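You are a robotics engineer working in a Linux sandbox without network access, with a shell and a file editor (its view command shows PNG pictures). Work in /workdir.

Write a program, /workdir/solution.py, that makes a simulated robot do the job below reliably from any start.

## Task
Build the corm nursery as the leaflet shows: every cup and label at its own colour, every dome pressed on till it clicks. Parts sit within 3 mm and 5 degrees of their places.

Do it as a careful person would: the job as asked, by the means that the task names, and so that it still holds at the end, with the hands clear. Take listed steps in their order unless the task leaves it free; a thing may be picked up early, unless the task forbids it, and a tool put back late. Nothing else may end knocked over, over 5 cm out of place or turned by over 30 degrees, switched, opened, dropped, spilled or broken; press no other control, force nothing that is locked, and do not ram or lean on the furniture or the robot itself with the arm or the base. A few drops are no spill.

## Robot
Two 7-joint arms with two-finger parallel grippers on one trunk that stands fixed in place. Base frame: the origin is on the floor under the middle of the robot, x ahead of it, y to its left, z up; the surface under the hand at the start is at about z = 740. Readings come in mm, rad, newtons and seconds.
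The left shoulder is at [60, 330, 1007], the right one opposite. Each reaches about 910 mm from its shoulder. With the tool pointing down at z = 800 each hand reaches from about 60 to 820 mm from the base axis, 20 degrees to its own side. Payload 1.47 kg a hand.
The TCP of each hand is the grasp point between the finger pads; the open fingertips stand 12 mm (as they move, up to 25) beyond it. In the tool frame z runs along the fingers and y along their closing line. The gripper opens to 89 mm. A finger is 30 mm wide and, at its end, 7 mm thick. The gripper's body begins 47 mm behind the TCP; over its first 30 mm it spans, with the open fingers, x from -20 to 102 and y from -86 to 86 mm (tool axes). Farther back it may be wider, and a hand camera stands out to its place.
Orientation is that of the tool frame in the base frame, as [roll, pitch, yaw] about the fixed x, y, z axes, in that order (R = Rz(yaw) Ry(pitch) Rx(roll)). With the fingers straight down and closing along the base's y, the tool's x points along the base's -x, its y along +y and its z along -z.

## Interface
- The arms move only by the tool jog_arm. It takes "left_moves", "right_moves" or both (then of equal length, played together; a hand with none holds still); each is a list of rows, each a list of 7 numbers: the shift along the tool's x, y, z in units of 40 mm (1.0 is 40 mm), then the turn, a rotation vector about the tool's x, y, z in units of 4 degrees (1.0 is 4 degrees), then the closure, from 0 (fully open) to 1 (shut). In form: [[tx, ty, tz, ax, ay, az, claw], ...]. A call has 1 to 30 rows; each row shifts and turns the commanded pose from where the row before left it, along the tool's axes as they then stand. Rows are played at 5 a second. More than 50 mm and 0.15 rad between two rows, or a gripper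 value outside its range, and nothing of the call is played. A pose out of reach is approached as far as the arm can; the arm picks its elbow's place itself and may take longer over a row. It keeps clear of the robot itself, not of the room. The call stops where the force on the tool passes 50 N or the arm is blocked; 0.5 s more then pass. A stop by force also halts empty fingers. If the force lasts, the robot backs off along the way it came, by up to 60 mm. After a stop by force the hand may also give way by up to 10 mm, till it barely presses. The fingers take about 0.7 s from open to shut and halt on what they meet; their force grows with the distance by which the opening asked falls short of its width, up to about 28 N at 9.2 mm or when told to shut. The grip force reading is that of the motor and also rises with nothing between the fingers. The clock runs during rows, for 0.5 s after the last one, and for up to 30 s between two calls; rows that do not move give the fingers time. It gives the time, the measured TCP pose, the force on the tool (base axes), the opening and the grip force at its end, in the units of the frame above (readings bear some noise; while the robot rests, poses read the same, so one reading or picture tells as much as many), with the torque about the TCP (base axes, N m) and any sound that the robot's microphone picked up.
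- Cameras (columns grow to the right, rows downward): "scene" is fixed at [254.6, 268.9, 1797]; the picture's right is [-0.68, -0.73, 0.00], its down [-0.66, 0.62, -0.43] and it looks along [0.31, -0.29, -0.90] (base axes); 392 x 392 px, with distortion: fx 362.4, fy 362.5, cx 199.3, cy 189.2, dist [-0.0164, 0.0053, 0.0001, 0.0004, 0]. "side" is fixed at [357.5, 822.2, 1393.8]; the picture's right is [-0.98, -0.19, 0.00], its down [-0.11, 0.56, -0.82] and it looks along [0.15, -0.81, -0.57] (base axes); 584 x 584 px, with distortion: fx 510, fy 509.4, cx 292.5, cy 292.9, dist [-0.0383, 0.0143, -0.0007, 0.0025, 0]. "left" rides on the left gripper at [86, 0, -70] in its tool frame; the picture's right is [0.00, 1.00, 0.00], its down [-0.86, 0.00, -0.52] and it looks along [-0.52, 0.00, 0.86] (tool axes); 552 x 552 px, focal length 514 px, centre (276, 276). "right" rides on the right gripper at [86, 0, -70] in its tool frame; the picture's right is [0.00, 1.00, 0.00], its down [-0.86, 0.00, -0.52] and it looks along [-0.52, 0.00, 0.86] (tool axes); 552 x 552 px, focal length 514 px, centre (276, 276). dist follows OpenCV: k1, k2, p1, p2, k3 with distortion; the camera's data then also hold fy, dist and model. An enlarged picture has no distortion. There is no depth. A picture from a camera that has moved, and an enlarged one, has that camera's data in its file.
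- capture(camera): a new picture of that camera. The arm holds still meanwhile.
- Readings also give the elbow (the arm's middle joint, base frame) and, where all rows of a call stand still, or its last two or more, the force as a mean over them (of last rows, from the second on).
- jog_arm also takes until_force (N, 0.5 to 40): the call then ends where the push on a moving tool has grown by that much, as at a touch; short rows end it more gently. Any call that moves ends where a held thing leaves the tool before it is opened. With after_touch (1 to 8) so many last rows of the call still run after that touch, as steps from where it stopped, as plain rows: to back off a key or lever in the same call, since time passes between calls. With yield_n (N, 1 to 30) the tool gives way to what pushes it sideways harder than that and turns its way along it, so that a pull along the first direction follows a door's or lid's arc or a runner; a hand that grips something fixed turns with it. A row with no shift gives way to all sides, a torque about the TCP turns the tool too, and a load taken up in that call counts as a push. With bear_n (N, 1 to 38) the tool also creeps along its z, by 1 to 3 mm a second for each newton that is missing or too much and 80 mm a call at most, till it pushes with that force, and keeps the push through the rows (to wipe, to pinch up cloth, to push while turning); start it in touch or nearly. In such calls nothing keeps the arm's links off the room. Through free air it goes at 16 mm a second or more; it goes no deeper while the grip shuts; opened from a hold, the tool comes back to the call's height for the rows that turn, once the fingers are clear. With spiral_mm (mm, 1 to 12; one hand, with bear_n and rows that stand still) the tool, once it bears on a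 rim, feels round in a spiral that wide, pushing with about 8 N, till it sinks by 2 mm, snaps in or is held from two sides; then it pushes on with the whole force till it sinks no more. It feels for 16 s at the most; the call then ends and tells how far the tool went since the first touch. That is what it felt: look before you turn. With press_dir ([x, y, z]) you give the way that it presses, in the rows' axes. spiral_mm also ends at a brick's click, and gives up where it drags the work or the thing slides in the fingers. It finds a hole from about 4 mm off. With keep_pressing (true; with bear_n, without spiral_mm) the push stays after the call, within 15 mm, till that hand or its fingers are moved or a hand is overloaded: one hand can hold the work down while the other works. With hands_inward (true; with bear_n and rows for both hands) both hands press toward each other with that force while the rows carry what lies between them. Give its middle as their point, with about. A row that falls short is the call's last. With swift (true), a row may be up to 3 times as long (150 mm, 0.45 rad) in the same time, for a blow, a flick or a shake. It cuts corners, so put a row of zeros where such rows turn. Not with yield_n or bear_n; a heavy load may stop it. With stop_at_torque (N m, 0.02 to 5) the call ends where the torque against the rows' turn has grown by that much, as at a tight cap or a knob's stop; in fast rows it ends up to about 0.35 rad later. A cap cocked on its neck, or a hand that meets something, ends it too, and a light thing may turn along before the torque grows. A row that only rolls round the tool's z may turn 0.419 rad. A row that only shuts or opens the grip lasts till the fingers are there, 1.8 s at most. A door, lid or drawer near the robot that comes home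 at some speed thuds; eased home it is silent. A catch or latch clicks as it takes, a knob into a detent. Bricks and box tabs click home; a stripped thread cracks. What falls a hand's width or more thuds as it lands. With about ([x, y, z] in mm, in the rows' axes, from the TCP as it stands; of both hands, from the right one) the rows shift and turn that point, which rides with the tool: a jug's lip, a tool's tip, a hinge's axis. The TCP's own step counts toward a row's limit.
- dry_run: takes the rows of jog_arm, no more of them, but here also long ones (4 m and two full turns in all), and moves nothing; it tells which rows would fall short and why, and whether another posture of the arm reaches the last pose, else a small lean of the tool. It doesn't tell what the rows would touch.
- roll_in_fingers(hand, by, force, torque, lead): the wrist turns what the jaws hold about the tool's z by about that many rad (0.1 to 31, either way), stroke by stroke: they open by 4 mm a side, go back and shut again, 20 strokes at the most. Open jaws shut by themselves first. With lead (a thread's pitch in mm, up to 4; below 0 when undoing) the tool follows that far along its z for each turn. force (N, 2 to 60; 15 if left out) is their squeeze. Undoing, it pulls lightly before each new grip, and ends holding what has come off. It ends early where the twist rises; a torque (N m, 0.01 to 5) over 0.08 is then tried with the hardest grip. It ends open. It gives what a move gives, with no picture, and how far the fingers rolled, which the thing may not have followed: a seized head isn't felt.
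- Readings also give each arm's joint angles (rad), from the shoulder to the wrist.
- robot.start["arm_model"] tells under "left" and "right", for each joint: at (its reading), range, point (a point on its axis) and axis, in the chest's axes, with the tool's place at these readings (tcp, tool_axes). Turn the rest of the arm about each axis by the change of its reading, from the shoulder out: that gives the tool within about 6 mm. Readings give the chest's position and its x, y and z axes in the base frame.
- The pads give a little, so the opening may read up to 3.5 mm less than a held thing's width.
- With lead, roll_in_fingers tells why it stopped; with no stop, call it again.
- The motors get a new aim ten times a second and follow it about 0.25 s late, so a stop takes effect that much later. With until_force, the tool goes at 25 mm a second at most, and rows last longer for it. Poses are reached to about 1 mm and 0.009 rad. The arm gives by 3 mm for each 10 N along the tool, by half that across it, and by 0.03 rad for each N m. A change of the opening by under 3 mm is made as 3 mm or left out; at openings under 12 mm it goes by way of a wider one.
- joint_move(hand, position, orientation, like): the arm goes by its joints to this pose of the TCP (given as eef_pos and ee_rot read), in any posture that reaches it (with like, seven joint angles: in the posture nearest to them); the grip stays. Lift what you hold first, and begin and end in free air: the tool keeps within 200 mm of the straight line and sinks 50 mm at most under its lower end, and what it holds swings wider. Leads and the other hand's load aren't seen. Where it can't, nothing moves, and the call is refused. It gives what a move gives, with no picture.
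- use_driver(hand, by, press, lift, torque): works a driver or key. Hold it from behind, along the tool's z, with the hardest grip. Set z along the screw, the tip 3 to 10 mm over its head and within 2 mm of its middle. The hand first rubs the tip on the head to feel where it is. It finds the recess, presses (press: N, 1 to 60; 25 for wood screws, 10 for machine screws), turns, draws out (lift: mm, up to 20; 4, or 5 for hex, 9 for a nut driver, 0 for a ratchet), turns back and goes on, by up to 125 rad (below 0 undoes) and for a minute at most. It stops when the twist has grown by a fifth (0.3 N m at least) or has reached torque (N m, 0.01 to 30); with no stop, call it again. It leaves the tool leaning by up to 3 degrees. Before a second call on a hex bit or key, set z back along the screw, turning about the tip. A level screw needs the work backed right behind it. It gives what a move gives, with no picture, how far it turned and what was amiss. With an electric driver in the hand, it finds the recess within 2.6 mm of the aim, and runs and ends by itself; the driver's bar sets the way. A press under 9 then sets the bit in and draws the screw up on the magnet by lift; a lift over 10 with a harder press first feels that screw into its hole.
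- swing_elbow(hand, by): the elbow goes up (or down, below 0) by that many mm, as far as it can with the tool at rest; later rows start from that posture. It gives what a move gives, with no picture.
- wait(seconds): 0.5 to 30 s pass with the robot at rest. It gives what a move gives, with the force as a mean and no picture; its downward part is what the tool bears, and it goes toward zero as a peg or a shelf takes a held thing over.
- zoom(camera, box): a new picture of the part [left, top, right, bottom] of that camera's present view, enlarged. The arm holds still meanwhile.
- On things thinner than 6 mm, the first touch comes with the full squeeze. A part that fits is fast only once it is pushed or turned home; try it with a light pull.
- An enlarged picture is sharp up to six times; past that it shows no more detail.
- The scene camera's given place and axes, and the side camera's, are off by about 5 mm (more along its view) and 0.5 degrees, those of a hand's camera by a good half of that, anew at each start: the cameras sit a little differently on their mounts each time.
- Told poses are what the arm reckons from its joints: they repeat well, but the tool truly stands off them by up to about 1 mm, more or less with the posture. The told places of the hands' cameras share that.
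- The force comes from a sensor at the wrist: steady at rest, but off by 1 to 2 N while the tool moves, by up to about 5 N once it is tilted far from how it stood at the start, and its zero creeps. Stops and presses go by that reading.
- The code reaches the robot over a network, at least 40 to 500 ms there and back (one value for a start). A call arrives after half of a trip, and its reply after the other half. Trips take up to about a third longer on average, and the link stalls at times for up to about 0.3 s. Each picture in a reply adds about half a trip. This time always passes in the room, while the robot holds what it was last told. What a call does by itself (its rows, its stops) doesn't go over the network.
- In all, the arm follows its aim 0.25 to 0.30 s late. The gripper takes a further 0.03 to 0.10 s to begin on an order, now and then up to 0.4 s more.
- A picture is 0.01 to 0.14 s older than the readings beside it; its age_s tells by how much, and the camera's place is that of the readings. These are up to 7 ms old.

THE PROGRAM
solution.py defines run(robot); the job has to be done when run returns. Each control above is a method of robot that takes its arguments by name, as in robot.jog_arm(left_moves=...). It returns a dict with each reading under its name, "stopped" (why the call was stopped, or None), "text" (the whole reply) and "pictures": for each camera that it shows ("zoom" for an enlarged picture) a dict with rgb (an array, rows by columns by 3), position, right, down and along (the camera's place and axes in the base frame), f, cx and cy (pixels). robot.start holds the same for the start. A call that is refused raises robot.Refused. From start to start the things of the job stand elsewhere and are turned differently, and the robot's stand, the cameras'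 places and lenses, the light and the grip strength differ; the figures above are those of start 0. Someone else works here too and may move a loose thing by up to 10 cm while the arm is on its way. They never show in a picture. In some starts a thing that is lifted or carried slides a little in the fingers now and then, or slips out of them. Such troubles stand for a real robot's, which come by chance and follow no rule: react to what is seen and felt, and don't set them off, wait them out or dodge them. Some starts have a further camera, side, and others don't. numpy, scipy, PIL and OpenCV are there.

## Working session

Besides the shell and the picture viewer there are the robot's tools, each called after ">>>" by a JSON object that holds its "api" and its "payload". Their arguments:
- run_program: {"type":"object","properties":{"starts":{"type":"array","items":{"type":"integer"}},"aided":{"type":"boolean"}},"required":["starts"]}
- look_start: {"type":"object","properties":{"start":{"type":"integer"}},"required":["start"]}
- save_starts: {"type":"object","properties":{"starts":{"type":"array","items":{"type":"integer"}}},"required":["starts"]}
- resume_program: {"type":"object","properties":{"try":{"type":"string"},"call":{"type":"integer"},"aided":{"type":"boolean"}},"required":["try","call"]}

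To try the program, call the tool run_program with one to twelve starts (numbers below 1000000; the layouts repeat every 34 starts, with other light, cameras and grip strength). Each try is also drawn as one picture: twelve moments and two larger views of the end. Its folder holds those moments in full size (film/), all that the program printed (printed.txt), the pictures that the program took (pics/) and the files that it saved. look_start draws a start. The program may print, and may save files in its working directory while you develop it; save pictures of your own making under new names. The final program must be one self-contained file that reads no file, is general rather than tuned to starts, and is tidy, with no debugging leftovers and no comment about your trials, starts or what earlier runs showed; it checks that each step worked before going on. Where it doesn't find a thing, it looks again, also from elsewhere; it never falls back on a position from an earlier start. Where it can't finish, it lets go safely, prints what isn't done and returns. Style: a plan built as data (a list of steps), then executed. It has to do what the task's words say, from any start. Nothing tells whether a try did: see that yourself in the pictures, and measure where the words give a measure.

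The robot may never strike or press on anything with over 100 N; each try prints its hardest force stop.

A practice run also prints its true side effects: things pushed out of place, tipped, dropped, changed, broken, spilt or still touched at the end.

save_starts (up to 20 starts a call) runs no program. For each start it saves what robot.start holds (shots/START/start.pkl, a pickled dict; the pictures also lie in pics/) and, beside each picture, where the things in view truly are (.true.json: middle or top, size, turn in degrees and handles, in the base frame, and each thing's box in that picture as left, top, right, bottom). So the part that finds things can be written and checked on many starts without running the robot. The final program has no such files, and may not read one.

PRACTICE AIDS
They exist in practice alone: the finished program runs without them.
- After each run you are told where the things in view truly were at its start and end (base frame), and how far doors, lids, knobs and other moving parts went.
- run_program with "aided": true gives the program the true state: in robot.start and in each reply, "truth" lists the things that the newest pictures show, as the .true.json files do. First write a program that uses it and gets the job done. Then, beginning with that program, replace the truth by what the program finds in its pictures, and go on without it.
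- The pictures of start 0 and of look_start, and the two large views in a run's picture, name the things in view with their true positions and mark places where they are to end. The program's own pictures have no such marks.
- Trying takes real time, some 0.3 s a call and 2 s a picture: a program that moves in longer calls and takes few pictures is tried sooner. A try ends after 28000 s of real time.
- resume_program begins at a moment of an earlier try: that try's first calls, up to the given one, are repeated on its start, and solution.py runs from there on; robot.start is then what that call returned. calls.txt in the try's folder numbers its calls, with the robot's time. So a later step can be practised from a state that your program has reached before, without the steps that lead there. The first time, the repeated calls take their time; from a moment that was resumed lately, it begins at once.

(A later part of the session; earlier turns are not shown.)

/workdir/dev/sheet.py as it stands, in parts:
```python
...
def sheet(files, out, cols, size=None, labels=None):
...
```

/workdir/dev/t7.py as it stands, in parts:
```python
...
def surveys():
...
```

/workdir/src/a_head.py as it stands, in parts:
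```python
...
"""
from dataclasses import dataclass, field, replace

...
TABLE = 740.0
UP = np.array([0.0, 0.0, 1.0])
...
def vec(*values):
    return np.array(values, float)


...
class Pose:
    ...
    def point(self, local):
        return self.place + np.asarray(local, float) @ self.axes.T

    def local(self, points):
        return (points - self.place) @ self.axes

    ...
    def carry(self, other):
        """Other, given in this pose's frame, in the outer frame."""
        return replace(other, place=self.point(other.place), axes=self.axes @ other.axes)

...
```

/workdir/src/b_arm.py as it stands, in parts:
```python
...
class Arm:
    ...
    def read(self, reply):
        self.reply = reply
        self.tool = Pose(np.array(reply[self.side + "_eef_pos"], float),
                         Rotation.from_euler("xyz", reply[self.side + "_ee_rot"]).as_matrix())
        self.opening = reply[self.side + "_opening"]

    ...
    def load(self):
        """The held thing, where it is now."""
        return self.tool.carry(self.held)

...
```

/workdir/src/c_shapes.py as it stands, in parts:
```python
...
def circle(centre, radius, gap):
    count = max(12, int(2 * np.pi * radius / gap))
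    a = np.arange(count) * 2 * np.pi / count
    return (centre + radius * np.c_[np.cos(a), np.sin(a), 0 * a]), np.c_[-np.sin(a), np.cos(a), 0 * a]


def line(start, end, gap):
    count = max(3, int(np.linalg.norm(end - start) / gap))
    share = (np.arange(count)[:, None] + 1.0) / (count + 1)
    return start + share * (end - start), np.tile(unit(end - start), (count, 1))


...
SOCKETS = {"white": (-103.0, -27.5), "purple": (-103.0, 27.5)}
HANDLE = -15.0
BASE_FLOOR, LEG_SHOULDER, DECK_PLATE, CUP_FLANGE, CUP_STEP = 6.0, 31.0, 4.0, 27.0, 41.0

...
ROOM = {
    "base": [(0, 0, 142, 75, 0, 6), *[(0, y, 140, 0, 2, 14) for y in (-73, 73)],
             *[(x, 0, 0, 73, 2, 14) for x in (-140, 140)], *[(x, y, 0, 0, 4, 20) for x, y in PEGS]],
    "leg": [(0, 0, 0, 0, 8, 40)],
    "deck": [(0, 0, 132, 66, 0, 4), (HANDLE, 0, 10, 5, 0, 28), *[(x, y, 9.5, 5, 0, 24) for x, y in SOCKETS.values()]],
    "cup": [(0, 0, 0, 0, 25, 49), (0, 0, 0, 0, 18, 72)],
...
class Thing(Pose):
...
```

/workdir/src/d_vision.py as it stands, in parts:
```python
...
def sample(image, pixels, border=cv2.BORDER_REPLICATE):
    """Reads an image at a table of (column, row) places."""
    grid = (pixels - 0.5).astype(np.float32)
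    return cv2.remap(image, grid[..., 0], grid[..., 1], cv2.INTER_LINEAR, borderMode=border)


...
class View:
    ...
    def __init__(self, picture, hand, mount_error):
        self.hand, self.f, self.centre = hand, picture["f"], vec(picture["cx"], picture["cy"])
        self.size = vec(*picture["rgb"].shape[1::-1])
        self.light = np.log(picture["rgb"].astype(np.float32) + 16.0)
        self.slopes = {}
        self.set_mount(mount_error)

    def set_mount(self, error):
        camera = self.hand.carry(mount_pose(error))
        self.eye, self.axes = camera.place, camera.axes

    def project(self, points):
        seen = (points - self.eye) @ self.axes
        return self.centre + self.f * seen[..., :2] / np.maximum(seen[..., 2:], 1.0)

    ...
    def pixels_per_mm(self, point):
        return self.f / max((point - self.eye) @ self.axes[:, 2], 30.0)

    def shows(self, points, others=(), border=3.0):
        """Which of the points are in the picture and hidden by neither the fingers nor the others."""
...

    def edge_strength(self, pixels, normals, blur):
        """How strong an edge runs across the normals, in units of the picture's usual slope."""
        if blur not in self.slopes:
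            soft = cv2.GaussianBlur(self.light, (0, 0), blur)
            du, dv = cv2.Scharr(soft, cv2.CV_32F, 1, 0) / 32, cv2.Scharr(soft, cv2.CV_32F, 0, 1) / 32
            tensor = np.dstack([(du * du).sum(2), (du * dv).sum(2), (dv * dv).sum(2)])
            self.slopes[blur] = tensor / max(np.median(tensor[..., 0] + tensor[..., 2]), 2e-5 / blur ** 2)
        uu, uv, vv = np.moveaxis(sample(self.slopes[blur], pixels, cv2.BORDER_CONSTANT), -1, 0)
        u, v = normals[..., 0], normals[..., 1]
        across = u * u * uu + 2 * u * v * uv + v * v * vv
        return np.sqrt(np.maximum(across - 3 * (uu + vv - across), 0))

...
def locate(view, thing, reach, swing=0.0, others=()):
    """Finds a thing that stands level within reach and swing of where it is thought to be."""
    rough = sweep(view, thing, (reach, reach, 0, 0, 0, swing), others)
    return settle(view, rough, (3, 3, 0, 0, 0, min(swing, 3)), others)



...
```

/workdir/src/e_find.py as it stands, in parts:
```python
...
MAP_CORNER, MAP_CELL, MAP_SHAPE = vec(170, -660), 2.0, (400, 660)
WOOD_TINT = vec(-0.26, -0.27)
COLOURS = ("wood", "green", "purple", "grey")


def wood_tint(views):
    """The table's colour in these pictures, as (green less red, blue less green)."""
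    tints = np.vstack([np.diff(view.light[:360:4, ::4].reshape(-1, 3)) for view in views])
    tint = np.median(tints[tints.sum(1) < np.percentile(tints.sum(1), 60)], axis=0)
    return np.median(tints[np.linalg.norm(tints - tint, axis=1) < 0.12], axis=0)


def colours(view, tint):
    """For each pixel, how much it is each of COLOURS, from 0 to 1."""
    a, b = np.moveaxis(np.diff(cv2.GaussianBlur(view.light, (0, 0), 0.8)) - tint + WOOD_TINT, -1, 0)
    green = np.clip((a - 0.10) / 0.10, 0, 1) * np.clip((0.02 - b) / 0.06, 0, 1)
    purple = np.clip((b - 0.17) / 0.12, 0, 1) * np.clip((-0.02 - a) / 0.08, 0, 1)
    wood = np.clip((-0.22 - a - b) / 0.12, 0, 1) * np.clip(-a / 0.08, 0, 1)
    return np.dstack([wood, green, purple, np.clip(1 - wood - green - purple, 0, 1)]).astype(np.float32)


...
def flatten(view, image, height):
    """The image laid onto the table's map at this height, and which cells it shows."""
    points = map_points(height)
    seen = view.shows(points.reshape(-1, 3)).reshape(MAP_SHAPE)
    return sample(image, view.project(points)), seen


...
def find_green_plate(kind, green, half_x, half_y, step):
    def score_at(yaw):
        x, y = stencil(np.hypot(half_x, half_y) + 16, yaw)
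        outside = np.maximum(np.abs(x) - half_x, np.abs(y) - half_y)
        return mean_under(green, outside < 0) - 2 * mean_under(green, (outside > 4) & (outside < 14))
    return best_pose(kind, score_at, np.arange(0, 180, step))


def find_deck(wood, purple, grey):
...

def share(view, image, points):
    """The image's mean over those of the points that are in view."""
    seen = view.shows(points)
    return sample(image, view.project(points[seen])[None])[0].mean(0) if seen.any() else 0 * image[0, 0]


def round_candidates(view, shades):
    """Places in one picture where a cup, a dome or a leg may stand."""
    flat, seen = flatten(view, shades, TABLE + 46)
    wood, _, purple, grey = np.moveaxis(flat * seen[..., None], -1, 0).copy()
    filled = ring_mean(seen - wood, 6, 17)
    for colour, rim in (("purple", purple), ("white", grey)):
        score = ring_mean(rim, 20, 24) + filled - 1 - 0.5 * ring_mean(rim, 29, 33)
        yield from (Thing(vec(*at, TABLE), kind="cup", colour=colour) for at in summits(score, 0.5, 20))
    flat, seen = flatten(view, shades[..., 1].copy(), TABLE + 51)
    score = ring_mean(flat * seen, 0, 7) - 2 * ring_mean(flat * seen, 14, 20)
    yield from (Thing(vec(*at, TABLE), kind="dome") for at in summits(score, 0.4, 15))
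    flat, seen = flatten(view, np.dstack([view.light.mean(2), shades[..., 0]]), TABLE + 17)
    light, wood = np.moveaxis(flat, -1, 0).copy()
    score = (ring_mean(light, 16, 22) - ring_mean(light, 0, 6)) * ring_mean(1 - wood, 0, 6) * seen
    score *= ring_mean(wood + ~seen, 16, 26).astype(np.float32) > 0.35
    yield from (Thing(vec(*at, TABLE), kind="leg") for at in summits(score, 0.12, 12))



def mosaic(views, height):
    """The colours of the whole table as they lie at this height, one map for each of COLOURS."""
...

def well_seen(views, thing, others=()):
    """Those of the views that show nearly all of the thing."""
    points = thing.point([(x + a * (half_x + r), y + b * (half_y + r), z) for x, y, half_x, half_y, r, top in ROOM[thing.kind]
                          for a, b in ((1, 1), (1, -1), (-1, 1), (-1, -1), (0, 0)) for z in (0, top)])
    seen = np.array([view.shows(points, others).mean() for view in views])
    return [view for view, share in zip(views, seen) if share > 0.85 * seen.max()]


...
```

```bash
cd /workdir; python3 - <<'EOF'
p='/workdir/src/d_vision.py'; s=open(p).read()
s=s.replace('''        self.slopes = {}
        self.set_mount(mount_error)
''','''        self.grey = self.light.mean(2)
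        self.slopes, self.shades = {}, None
        self.set_mount(mount_error)
''')
s=s.replace('''    def edge_strength(self''','''    def mean_at(self, image, points, others=()):
        """The image's mean over those of the points that are in view."""
        seen = self.shows(points, others)
        return sample(image, self.project(points[seen])[None])[0].mean(0) if seen.any() else 0 * image[0, 0]

    def edge_strength(self''')
open(p,'w').write(s)

p='/workdir/src/e_find.py'; s=open(p).read()
a=s.index('def share(view'); b=s.index('def round_candidates')
s=s[:a]+s[b:]
s=s.replace("def round_candidates(view, shades):","def round_candidates(view):").replace("flatten(view, shades, TABLE + 46)","flatten(view, view.shades, TABLE + 46)")
s=s.replace("shades[..., 1].copy()","view.shades[..., 1].copy()").replace("np.dstack([view.light.mean(2), shades[..., 0]])","np.dstack([view.grey, view.shades[..., 0]])")
s=s.replace('''COLOURS = ("wood", "green", "purple", "grey")''','''COLOURS = ("wood", "green", "purple", "white")''')
s=s.replace('''    green = np.clip((a - 0.10) / 0.10, 0, 1) * np.clip((0.02 - b) / 0.06, 0, 1)
    purple = np.clip((b - 0.17) / 0.12, 0, 1) * np.clip((-0.02 - a) / 0.08, 0, 1)
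    wood = np.clip((-0.22 - a - b) / 0.12, 0, 1) * np.clip(-a / 0.08, 0, 1)
''','''    green = ramp(a, 0.10, 0.20) * ramp(b, 0.02, -0.04)
    purple = ramp(b, 0.17, 0.29) * ramp(a, -0.02, -0.10)
    wood = ramp(a + b, -0.22, -0.34) * ramp(a, 0.0, -0.08)
''').replace("how much it is each of COLOURS, from 0 to 1.","how much it is each of COLOURS, from 0 to 1; white stands for all greys.")
s=s.replace('''def wood_tint(views):''','''def ramp(value, none, full):
    return np.clip((value - none) / (full - none), 0, 1)


def wood_tint(views):''')
a=s.index('def well_seen')
s=s[:a]+'''def corners(thing, margin=0.0):
    """For each block of the room that the thing takes, points round its foot and its top."""
    out = circle(np.zeros(3), 1.0, 1.0)[0]
    return [thing.point(np.vstack([vec(x, y, z) + np.sign(out + 1e-9) * (half_x, half_y, 0) + (rounding + margin) * out
                                   for z in (0, top)]))
            for x, y, half_x, half_y, rounding, top in ROOM[thing.kind]]


def band(thing, inner, outer, height):
    """Points in a flat ring round the thing's axis."""
    return thing.point(np.vstack([circle(UP * height, radius, 2.0)[0] for radius in np.linspace(inner, outer, 4)]))


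def likeness(view, thing):
    """How far the thing's colours and grain in the picture are those of its kind, from 0 to 1."""
    grain = np.abs(view.grey - cv2.GaussianBlur(view.grey, (0, 0), 2.5 * view.pixels_per_mm(thing.place)))
    if thing.kind == "cup":
        rim = view.mean_at(view.shades, band(thing, 21, 24, 43))[COLOURS.index(thing.colour)]
        return ramp(rim, 0.3, 0.7) * ramp(view.mean_at(grain, band(thing, 6, 16, 45)), 0.055, 0.095)
    if thing.kind == "dome":
        knob = band(thing, 1, 5.5, 55)
        return ramp(view.mean_at(view.shades, knob)[1], 0.4, 0.8) * ramp(view.mean_at(grain, knob), 0.09, 0.045)
    if thing.kind == "leg":
        body = np.vstack([band(thing, 1, 6, height) for height in (8, 18, 28)])
        darkness = view.mean_at(view.grey, band(thing, 13, 22, 0), [thing]) - view.mean_at(view.grey, body)
        return ramp(darkness, 0.1, 0.35) * ramp(view.mean_at(view.shades, body)[3], 0.5, 0.85)
    if thing.kind == "label":
        edge = thing.point(line(vec(-21, 0, 77), vec(21, 0, 77), 2.0)[0])
        return ramp(view.mean_at(view.shades, edge)[COLOURS.index(thing.colour)], 0.2, 0.6)
    return 1.0


def stands_free(view, thing):
    """How far a round thing has bare table round it, from 0 to 1."""
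    radius = ROOM[thing.kind][0][4]
    return ramp(view.mean_at(view.shades, band(thing, radius + 5, radius + 14, 0), [thing])[0], 0.35, 0.85)


def confirm(views, thing, reach, swing=0.0, tests=(likeness,)):
    """The thing as it best fits the views; its match is the mean over those that show it well."""
    seen = np.array([view.shows(np.vstack(corners(thing))).mean() for view in views])
    views = [view for view, share in zip(views, seen) if share > 0.85 * seen.max()]
    if not views:
        return replace(thing, match=0.0)
    fits = [locate(view, thing, reach, swing) for view in views]
    best = max(fits, key=lambda fit: fit.match)
    marks = [fit.match * np.prod([test(view, fit) for test in tests]) if fit.match > 0.3 and apart(fit, best) < 5 else 0
             for view, fit in zip(views, fits)]
    return replace(best, match=float(np.mean(marks) + max(marks)) / 2)


def apart(thing, other):
    return np.linalg.norm((thing.place - other.place)[:2])


def covers(thing, other, margin):
    """Whether the other stands within the margin round the thing's foot."""
    _, _, half_x, half_y, rounding, _ = ROOM[thing.kind][0]
    return np.linalg.norm(np.maximum(np.abs(thing.local(other.place)[:2]) - (half_x, half_y), 0)) < rounding + margin


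def find_round_parts(views, wanted, taken):
    """Up to as many of each (kind, colour) as are wanted, standing on the table beside the taken things."""
    tried = []
    for guess in (guess for view in views for guess in round_candidates(view)):
        known = any((old.kind, old.colour) == (guess.kind, guess.colour) and apart(old, guess) < 6 for old in tried)
        if wanted[guess.kind, guess.colour] and not known and not any(covers(thing, guess, 3) for thing in taken):
            tried.append(guess)
    found = []
    fits = [confirm(views, guess, 5, tests=(likeness, stands_free)) for guess in tried]
    for fit in sorted(fits, key=lambda fit: -fit.match - 0.3 * (fit.kind == "cup" and fit.match > 0.5)):
        alike = sum((old.kind, old.colour) == (fit.kind, fit.colour) for old in found)
        crowded = any(covers(old, fit, ROOM[fit.kind][0][4] - 5) for old in found)
        if fit.match > 0.3 and alike < wanted[fit.kind, fit.colour] and not crowded:
            found.append(fit)
    return found


def find_labels(views, stand, colours_wanted):
    found = []
    for colour in colours_wanted:
        slots = [stand.carry(Thing(vec(*slot), kind="label", colour=colour)) for slot in STAND_SLOTS]
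        found.append(max((confirm(views, slot, 2, 2) for slot in slots), key=lambda fit: fit.match))
    return [label for label in found if label.match > 0.3]


def find_clutter(views, things):
    """The map's cells where something else than the known things hides the table."""
    strange, bare = np.zeros(MAP_SHAPE, bool), np.zeros(MAP_SHAPE, bool)
    for view in views:
        known = np.zeros(view.grey.shape, np.float32)
        for points in (points for thing in things for points in corners(thing, 5.0)):
            if view.shows(points, border=-200).any():
                cv2.fillConvexPoly(known, cv2.convexHull(view.project(points).astype(np.int32)), 1.0)
        flat, seen = flatten(view, np.dstack([view.shades[..., 0], known]), TABLE)
        bare |= seen & (flat[..., 0] > 0.5)
        strange |= seen & (flat[..., 1] < 0.5)
    return cv2.morphologyEx((strange & ~bare).astype(np.uint8), cv2.MORPH_OPEN, np.ones((4, 4), np.uint8))
'''
open(p,'w').write(s)

p='/workdir/src/c_shapes.py'; s=open(p).read()
s=s.replace("HANDLE = -15.0\n","STAND_SLOTS = [(0.0, y, 8.0) for y in (-30.0, 30.0)]\nHANDLE = -15.0\n")
open(p,'w').write(s)
p='/workdir/src/a_head.py'; s=open(p).read()
s=s.replace("from dataclasses","from collections import Counter\nfrom dataclasses")
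open(p,'w').write(s)
EOF
cat > dev/t9.py <<'EOF'
__name__='x'; exec(open('/workdir/dev/t7.py').read())
out=[]
for n,T,views in surveys():
    t0=time.time()
    w,g,p,gr=mosaic(views,TABLE+6)
    base=confirm(views,find_green_plate('base',g,142,75,3),5,3); stand=confirm(views,find_green_plate('stand',g,18,50,5),4,4); deck=confirm(views,find_deck(w,p,gr),6,3)
    F=find_round_parts(views,Counter({('cup','white'):4,('cup','purple'):4,('dome',None):7,('leg',None):5}),[base,stand,deck])+find_labels(views,stand,('white','purple'))
    cl=find_clutter(views,F+[base,stand,deck]); txt=''
    for f in sorted([base,stand,deck]+F,key=lambda f:(f.kind,str(f.colour))):
        t=min(T,key=lambda t:np.hypot(*(f.place[:2]-t['centre'][:2]))); d=np.hypot(*(f.place[:2]-t['centre'][:2]))
        ok=f.kind in t['name'] and (f.colour or '') in t['name'] and d<5
        txt+=f' {f.kind[:2]}{(f.colour or "")[:1]}{f.match:.2f}'+(f'[{d:.1f}]' if ok else '?')
    print(n,round(time.time()-t0,1),len(F),txt)
    m=np.dstack([w,g,p,gr])@np.array([[40,80,130],[0,200,0],[255,0,160],[200,200,200]]); m[cl>0]=m[cl>0]*0.5+(0,0,127); out.append(m[::-1,::-1].astype(np.uint8))
sheet(out[:9],'tmp/a.png',3,size=(495,300))
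EOF
python3 dev/t9.py
```

```text
39 9.7 19  ba0.75[2.0] cup0.86[0.2] cup0.86[0.6] cup0.80[0.8] cuw0.85[0.6] cuw0.84[1.4] cuw0.82[0.9] de0.94[0.4] do0.78? do0.64? do0.62[0.5] do0.57? do0.56? do0.54[0.7] lap0.75[1.9] law0.80[0.8] le0.72[1.0] le0.72[0.9] le0.68[0.8] le0.65[1.1] le0.31? st0.82?
40 9.6 17  ba0.68[1.3] cup0.79[0.8] cup0.79[1.6] cup0.76[1.1] cuw0.76[1.0] cuw0.75[0.5] cuw0.75[1.3] de0.91[0.2] do0.75[0.3] do0.63[4.0] do0.59? do0.58? do0.53? lap0.65[0.4] law0.62[0.6] le0.76[1.5] le0.72[0.9] le0.72[0.7] le0.69[0.8] st0.72?
59 10.6 18  ba0.75[2.5] cup0.80[0.4] cup0.78[0.5] cup0.77[1.3] cuw0.78[1.1] cuw0.78[1.1] cuw0.77[0.5] de0.90[1.9] do0.74? do0.67? do0.66[1.1] do0.64[1.5] do0.48? do0.40? lap0.62[1.4] law0.91[1.9] le0.70[2.2] le0.69[0.7] le0.67[2.7] le0.66[2.1] st0.87?
61 10.8 18  ba0.65[3.5] cup0.86[1.3] cup0.82[1.2] cup0.80[1.5] cuw0.81[1.2] cuw0.80[1.3] cuw0.80[1.2] de0.93[2.2] do0.81? do0.64? do0.59[3.4] do0.58[3.3] do0.51? do0.50? lap0.73[0.9] law0.82[1.3] le0.84[3.5] le0.70[3.5] le0.62[3.1] le0.61[3.2] st0.67?
35 10.9 16  ba0.84[1.0] cup0.85[0.8] cup0.83[1.1] cup0.82[1.3] cuw0.77[0.4] cuw0.76[0.3] cuw0.67[0.8] de0.95[0.8] do0.69[2.2] do0.67? do0.67? do0.64[0.6] do0.62? do0.57? le0.70[1.3] le0.69[1.6] le0.69[0.8] le0.58[0.6] st0.40?
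50 10.1 17  ba0.80[1.6] cup0.89[1.5] cup0.82[1.6] cup0.77[1.3] cuw0.76[1.1] cuw0.74[1.5] cuw0.74[1.8] de0.92[1.9] do0.71[1.9] do0.56? do0.46? do0.46? do0.42[0.4] lap0.96[1.1] law0.71[1.7] le0.70[0.7] le0.67[0.9] le0.67[0.7] le0.65[1.9] st0.68?
58 9.6 18  ba0.79[1.5] cup0.84[0.7] cup0.79[0.6] cup0.76[0.4] cuw0.78[0.5] cuw0.74[0.9] cuw0.70[0.4] de0.89[0.5] do0.71[0.4] do0.69? do0.66? do0.61? do0.55[0.4] do0.51? lap0.54[0.6] law0.69[0.4] le0.71[0.5] le0.70[1.3] le0.66[2.0] le0.58[1.0] st0.81?
60 10.1 16  ba0.82[1.8] cup0.92[0.8] cup0.85[1.1] cup0.80[0.5] cuw0.78[0.4] cuw0.76[1.2] cuw0.76[0.6] de0.94[0.2] do0.71? do0.70? do0.68[1.1] do0.66[1.5] do0.66? do0.52? le0.75[0.1] le0.71[0.3] le0.70[0.4] le0.62[0.6] st0.53?
61 10.1 18  ba0.81[1.5] cup0.85[0.8] cup0.81[0.4] cup0.78[0.7] cuw0.81[1.0] cuw0.81[0.3] cuw0.76[0.5] de0.94[0.8] do0.76? do0.60[1.3] do0.59? do0.57[1.3] do0.52? do0.49? lap0.68[0.8] law0.84[0.1] le0.68[1.2] le0.66[1.2] le0.63[0.4] le0.61[1.3] st0.72?
63 9.7 19  ba0.82[1.8] cup0.88[1.6] cup0.85[2.3] cup0.84[0.6] cuw0.79[2.2] cuw0.78[1.4] cuw0.75[1.2] de0.93[0.8] do0.67[1.3] do0.66? do0.62? do0.62? do0.57[1.0] do0.33? lap0.64[0.4] law0.68[1.3] le0.75[1.0] le0.68[1.7] le0.67[0.6] le0.66[0.3] le0.37? st0.83?
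```

View /workdir/tmp/a.png

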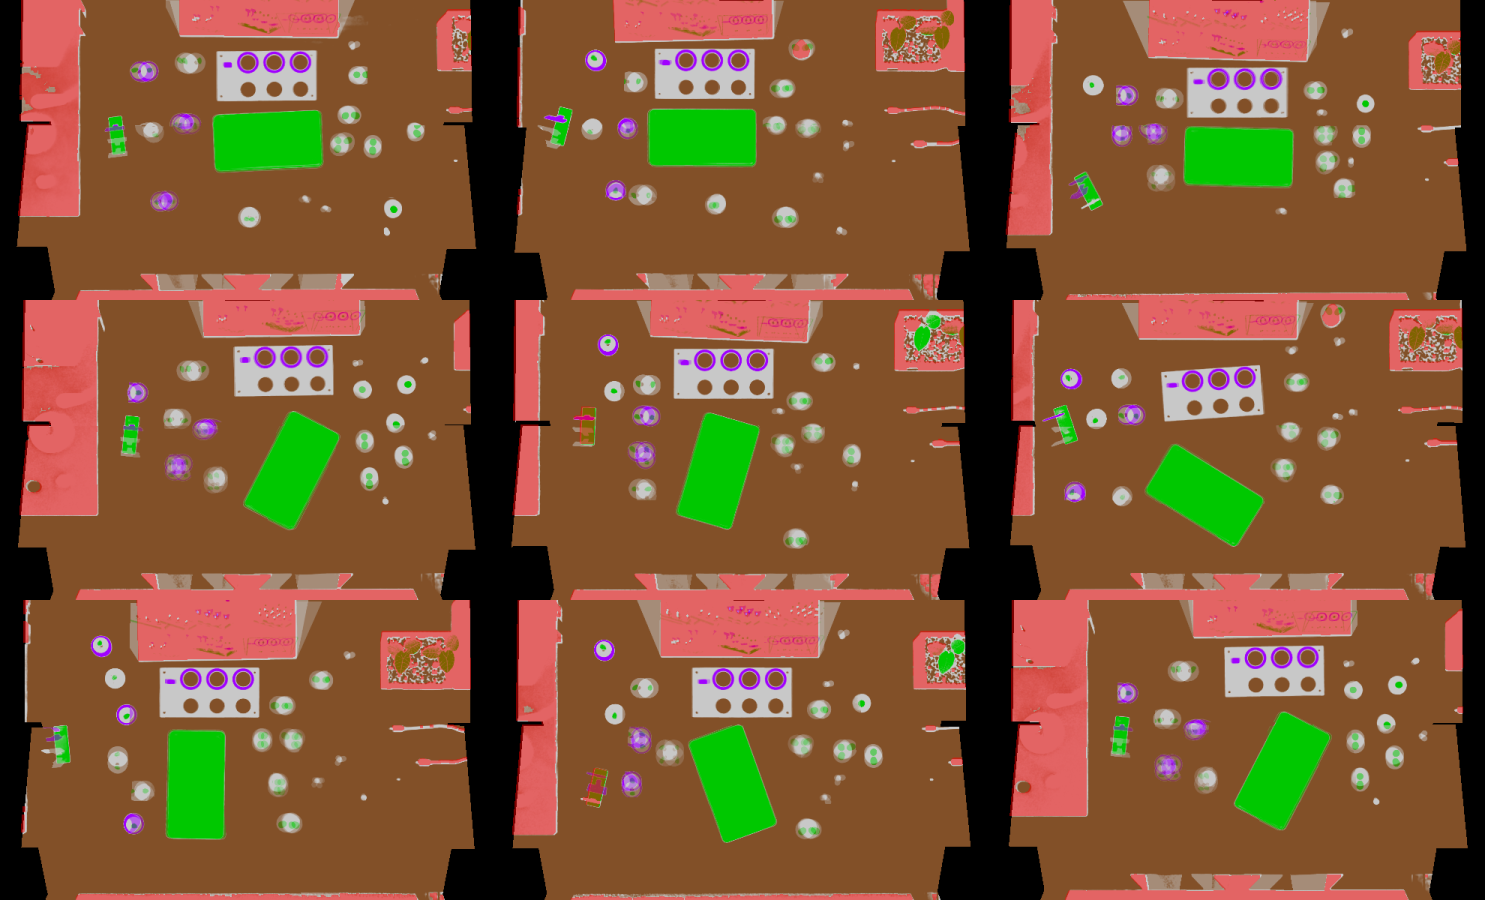

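```bash
cd /workdir; ls runs/008_start8/*.pkl runs/007_start8/*.pkl runs/009_start8/*.pkl 2>/dev/null | xargs -n1 basename | tr '\n' ' '; grep -n "truly" -m1 runs/008_start8/printed.txt | head -c 300; python3 - <<'EOF'
import json,glob
T={}
for f in glob.glob('/workdir/shots/8/pics/*.true.json'):
    for t in json.load(open(f))['things']: T[(t['name'],tuple(t['centre']))]=t['yaw']
print(T)
EOF
```

```text
g_front.pkl g_front20.pkl g_front55.pkl g_front89.pkl g_side.pkl g_side_z.pkl base0.pkl base0_0.pkl base0_1.pkl base2.pkl base2_0.pkl base2_1.pkl base3.pkl base3_0.pkl base3_1.pkl cup_side.pkl deck0.pkl deck0_0.pkl deck0_1.pkl deck3.pkl deck3_0.pkl deck3_1.pkl deck4.pkl deck4_0.pkl deck4_1.pkl dome_side.pkl handle_side.pkl label_back.pkl label_front.pkl label_side.pkl label_top.pkl leg_side.pkl leg_top.pkl peg_side.pkl sock_side.pkl leg0.pkl leg3.pkl legs.pkl {('nursery base', (550.0, 0.0, 750.0)): -90.0, ('deck leg', (781.0, -272.0, 760.0)): -143.0, ('deck leg', (502.0, -379.0, 760.0)): -155.0, ('deck leg', (645.0, -291.0, 760.0)): -162.0, ('deck leg', (752.0, -370.0, 760.0)): -45.0, ('cup deck', (722.0, 0.0, 754.0)): -90.0, ('white corm cup', (351.0, 107.0, 776.0)): -98.0, ('white corm cup', (528.0, 312.0, 776.0)): 146.0, ('white corm cup', (692.0, 184.0, 776.0)): 174.0, ('white name label', (427.0, 394.0, 787.0)): -53.0, ('purple corm cup', (395.0, 230.0, 776.0)): -104.0, ('purple corm cup', (593.0, 215.0, 776.0)): 142.0, ('purple corm cup', (703.0, 321.0, 776.0)): -86.0, ('purple name label', (475.0, 430.0, 787.0)): -53.0, ('clear dome', (356.0, -111.0, 767.0)): -178.0, ('clear dome', (646.0, -209.0, 767.0)): 106.0}
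```

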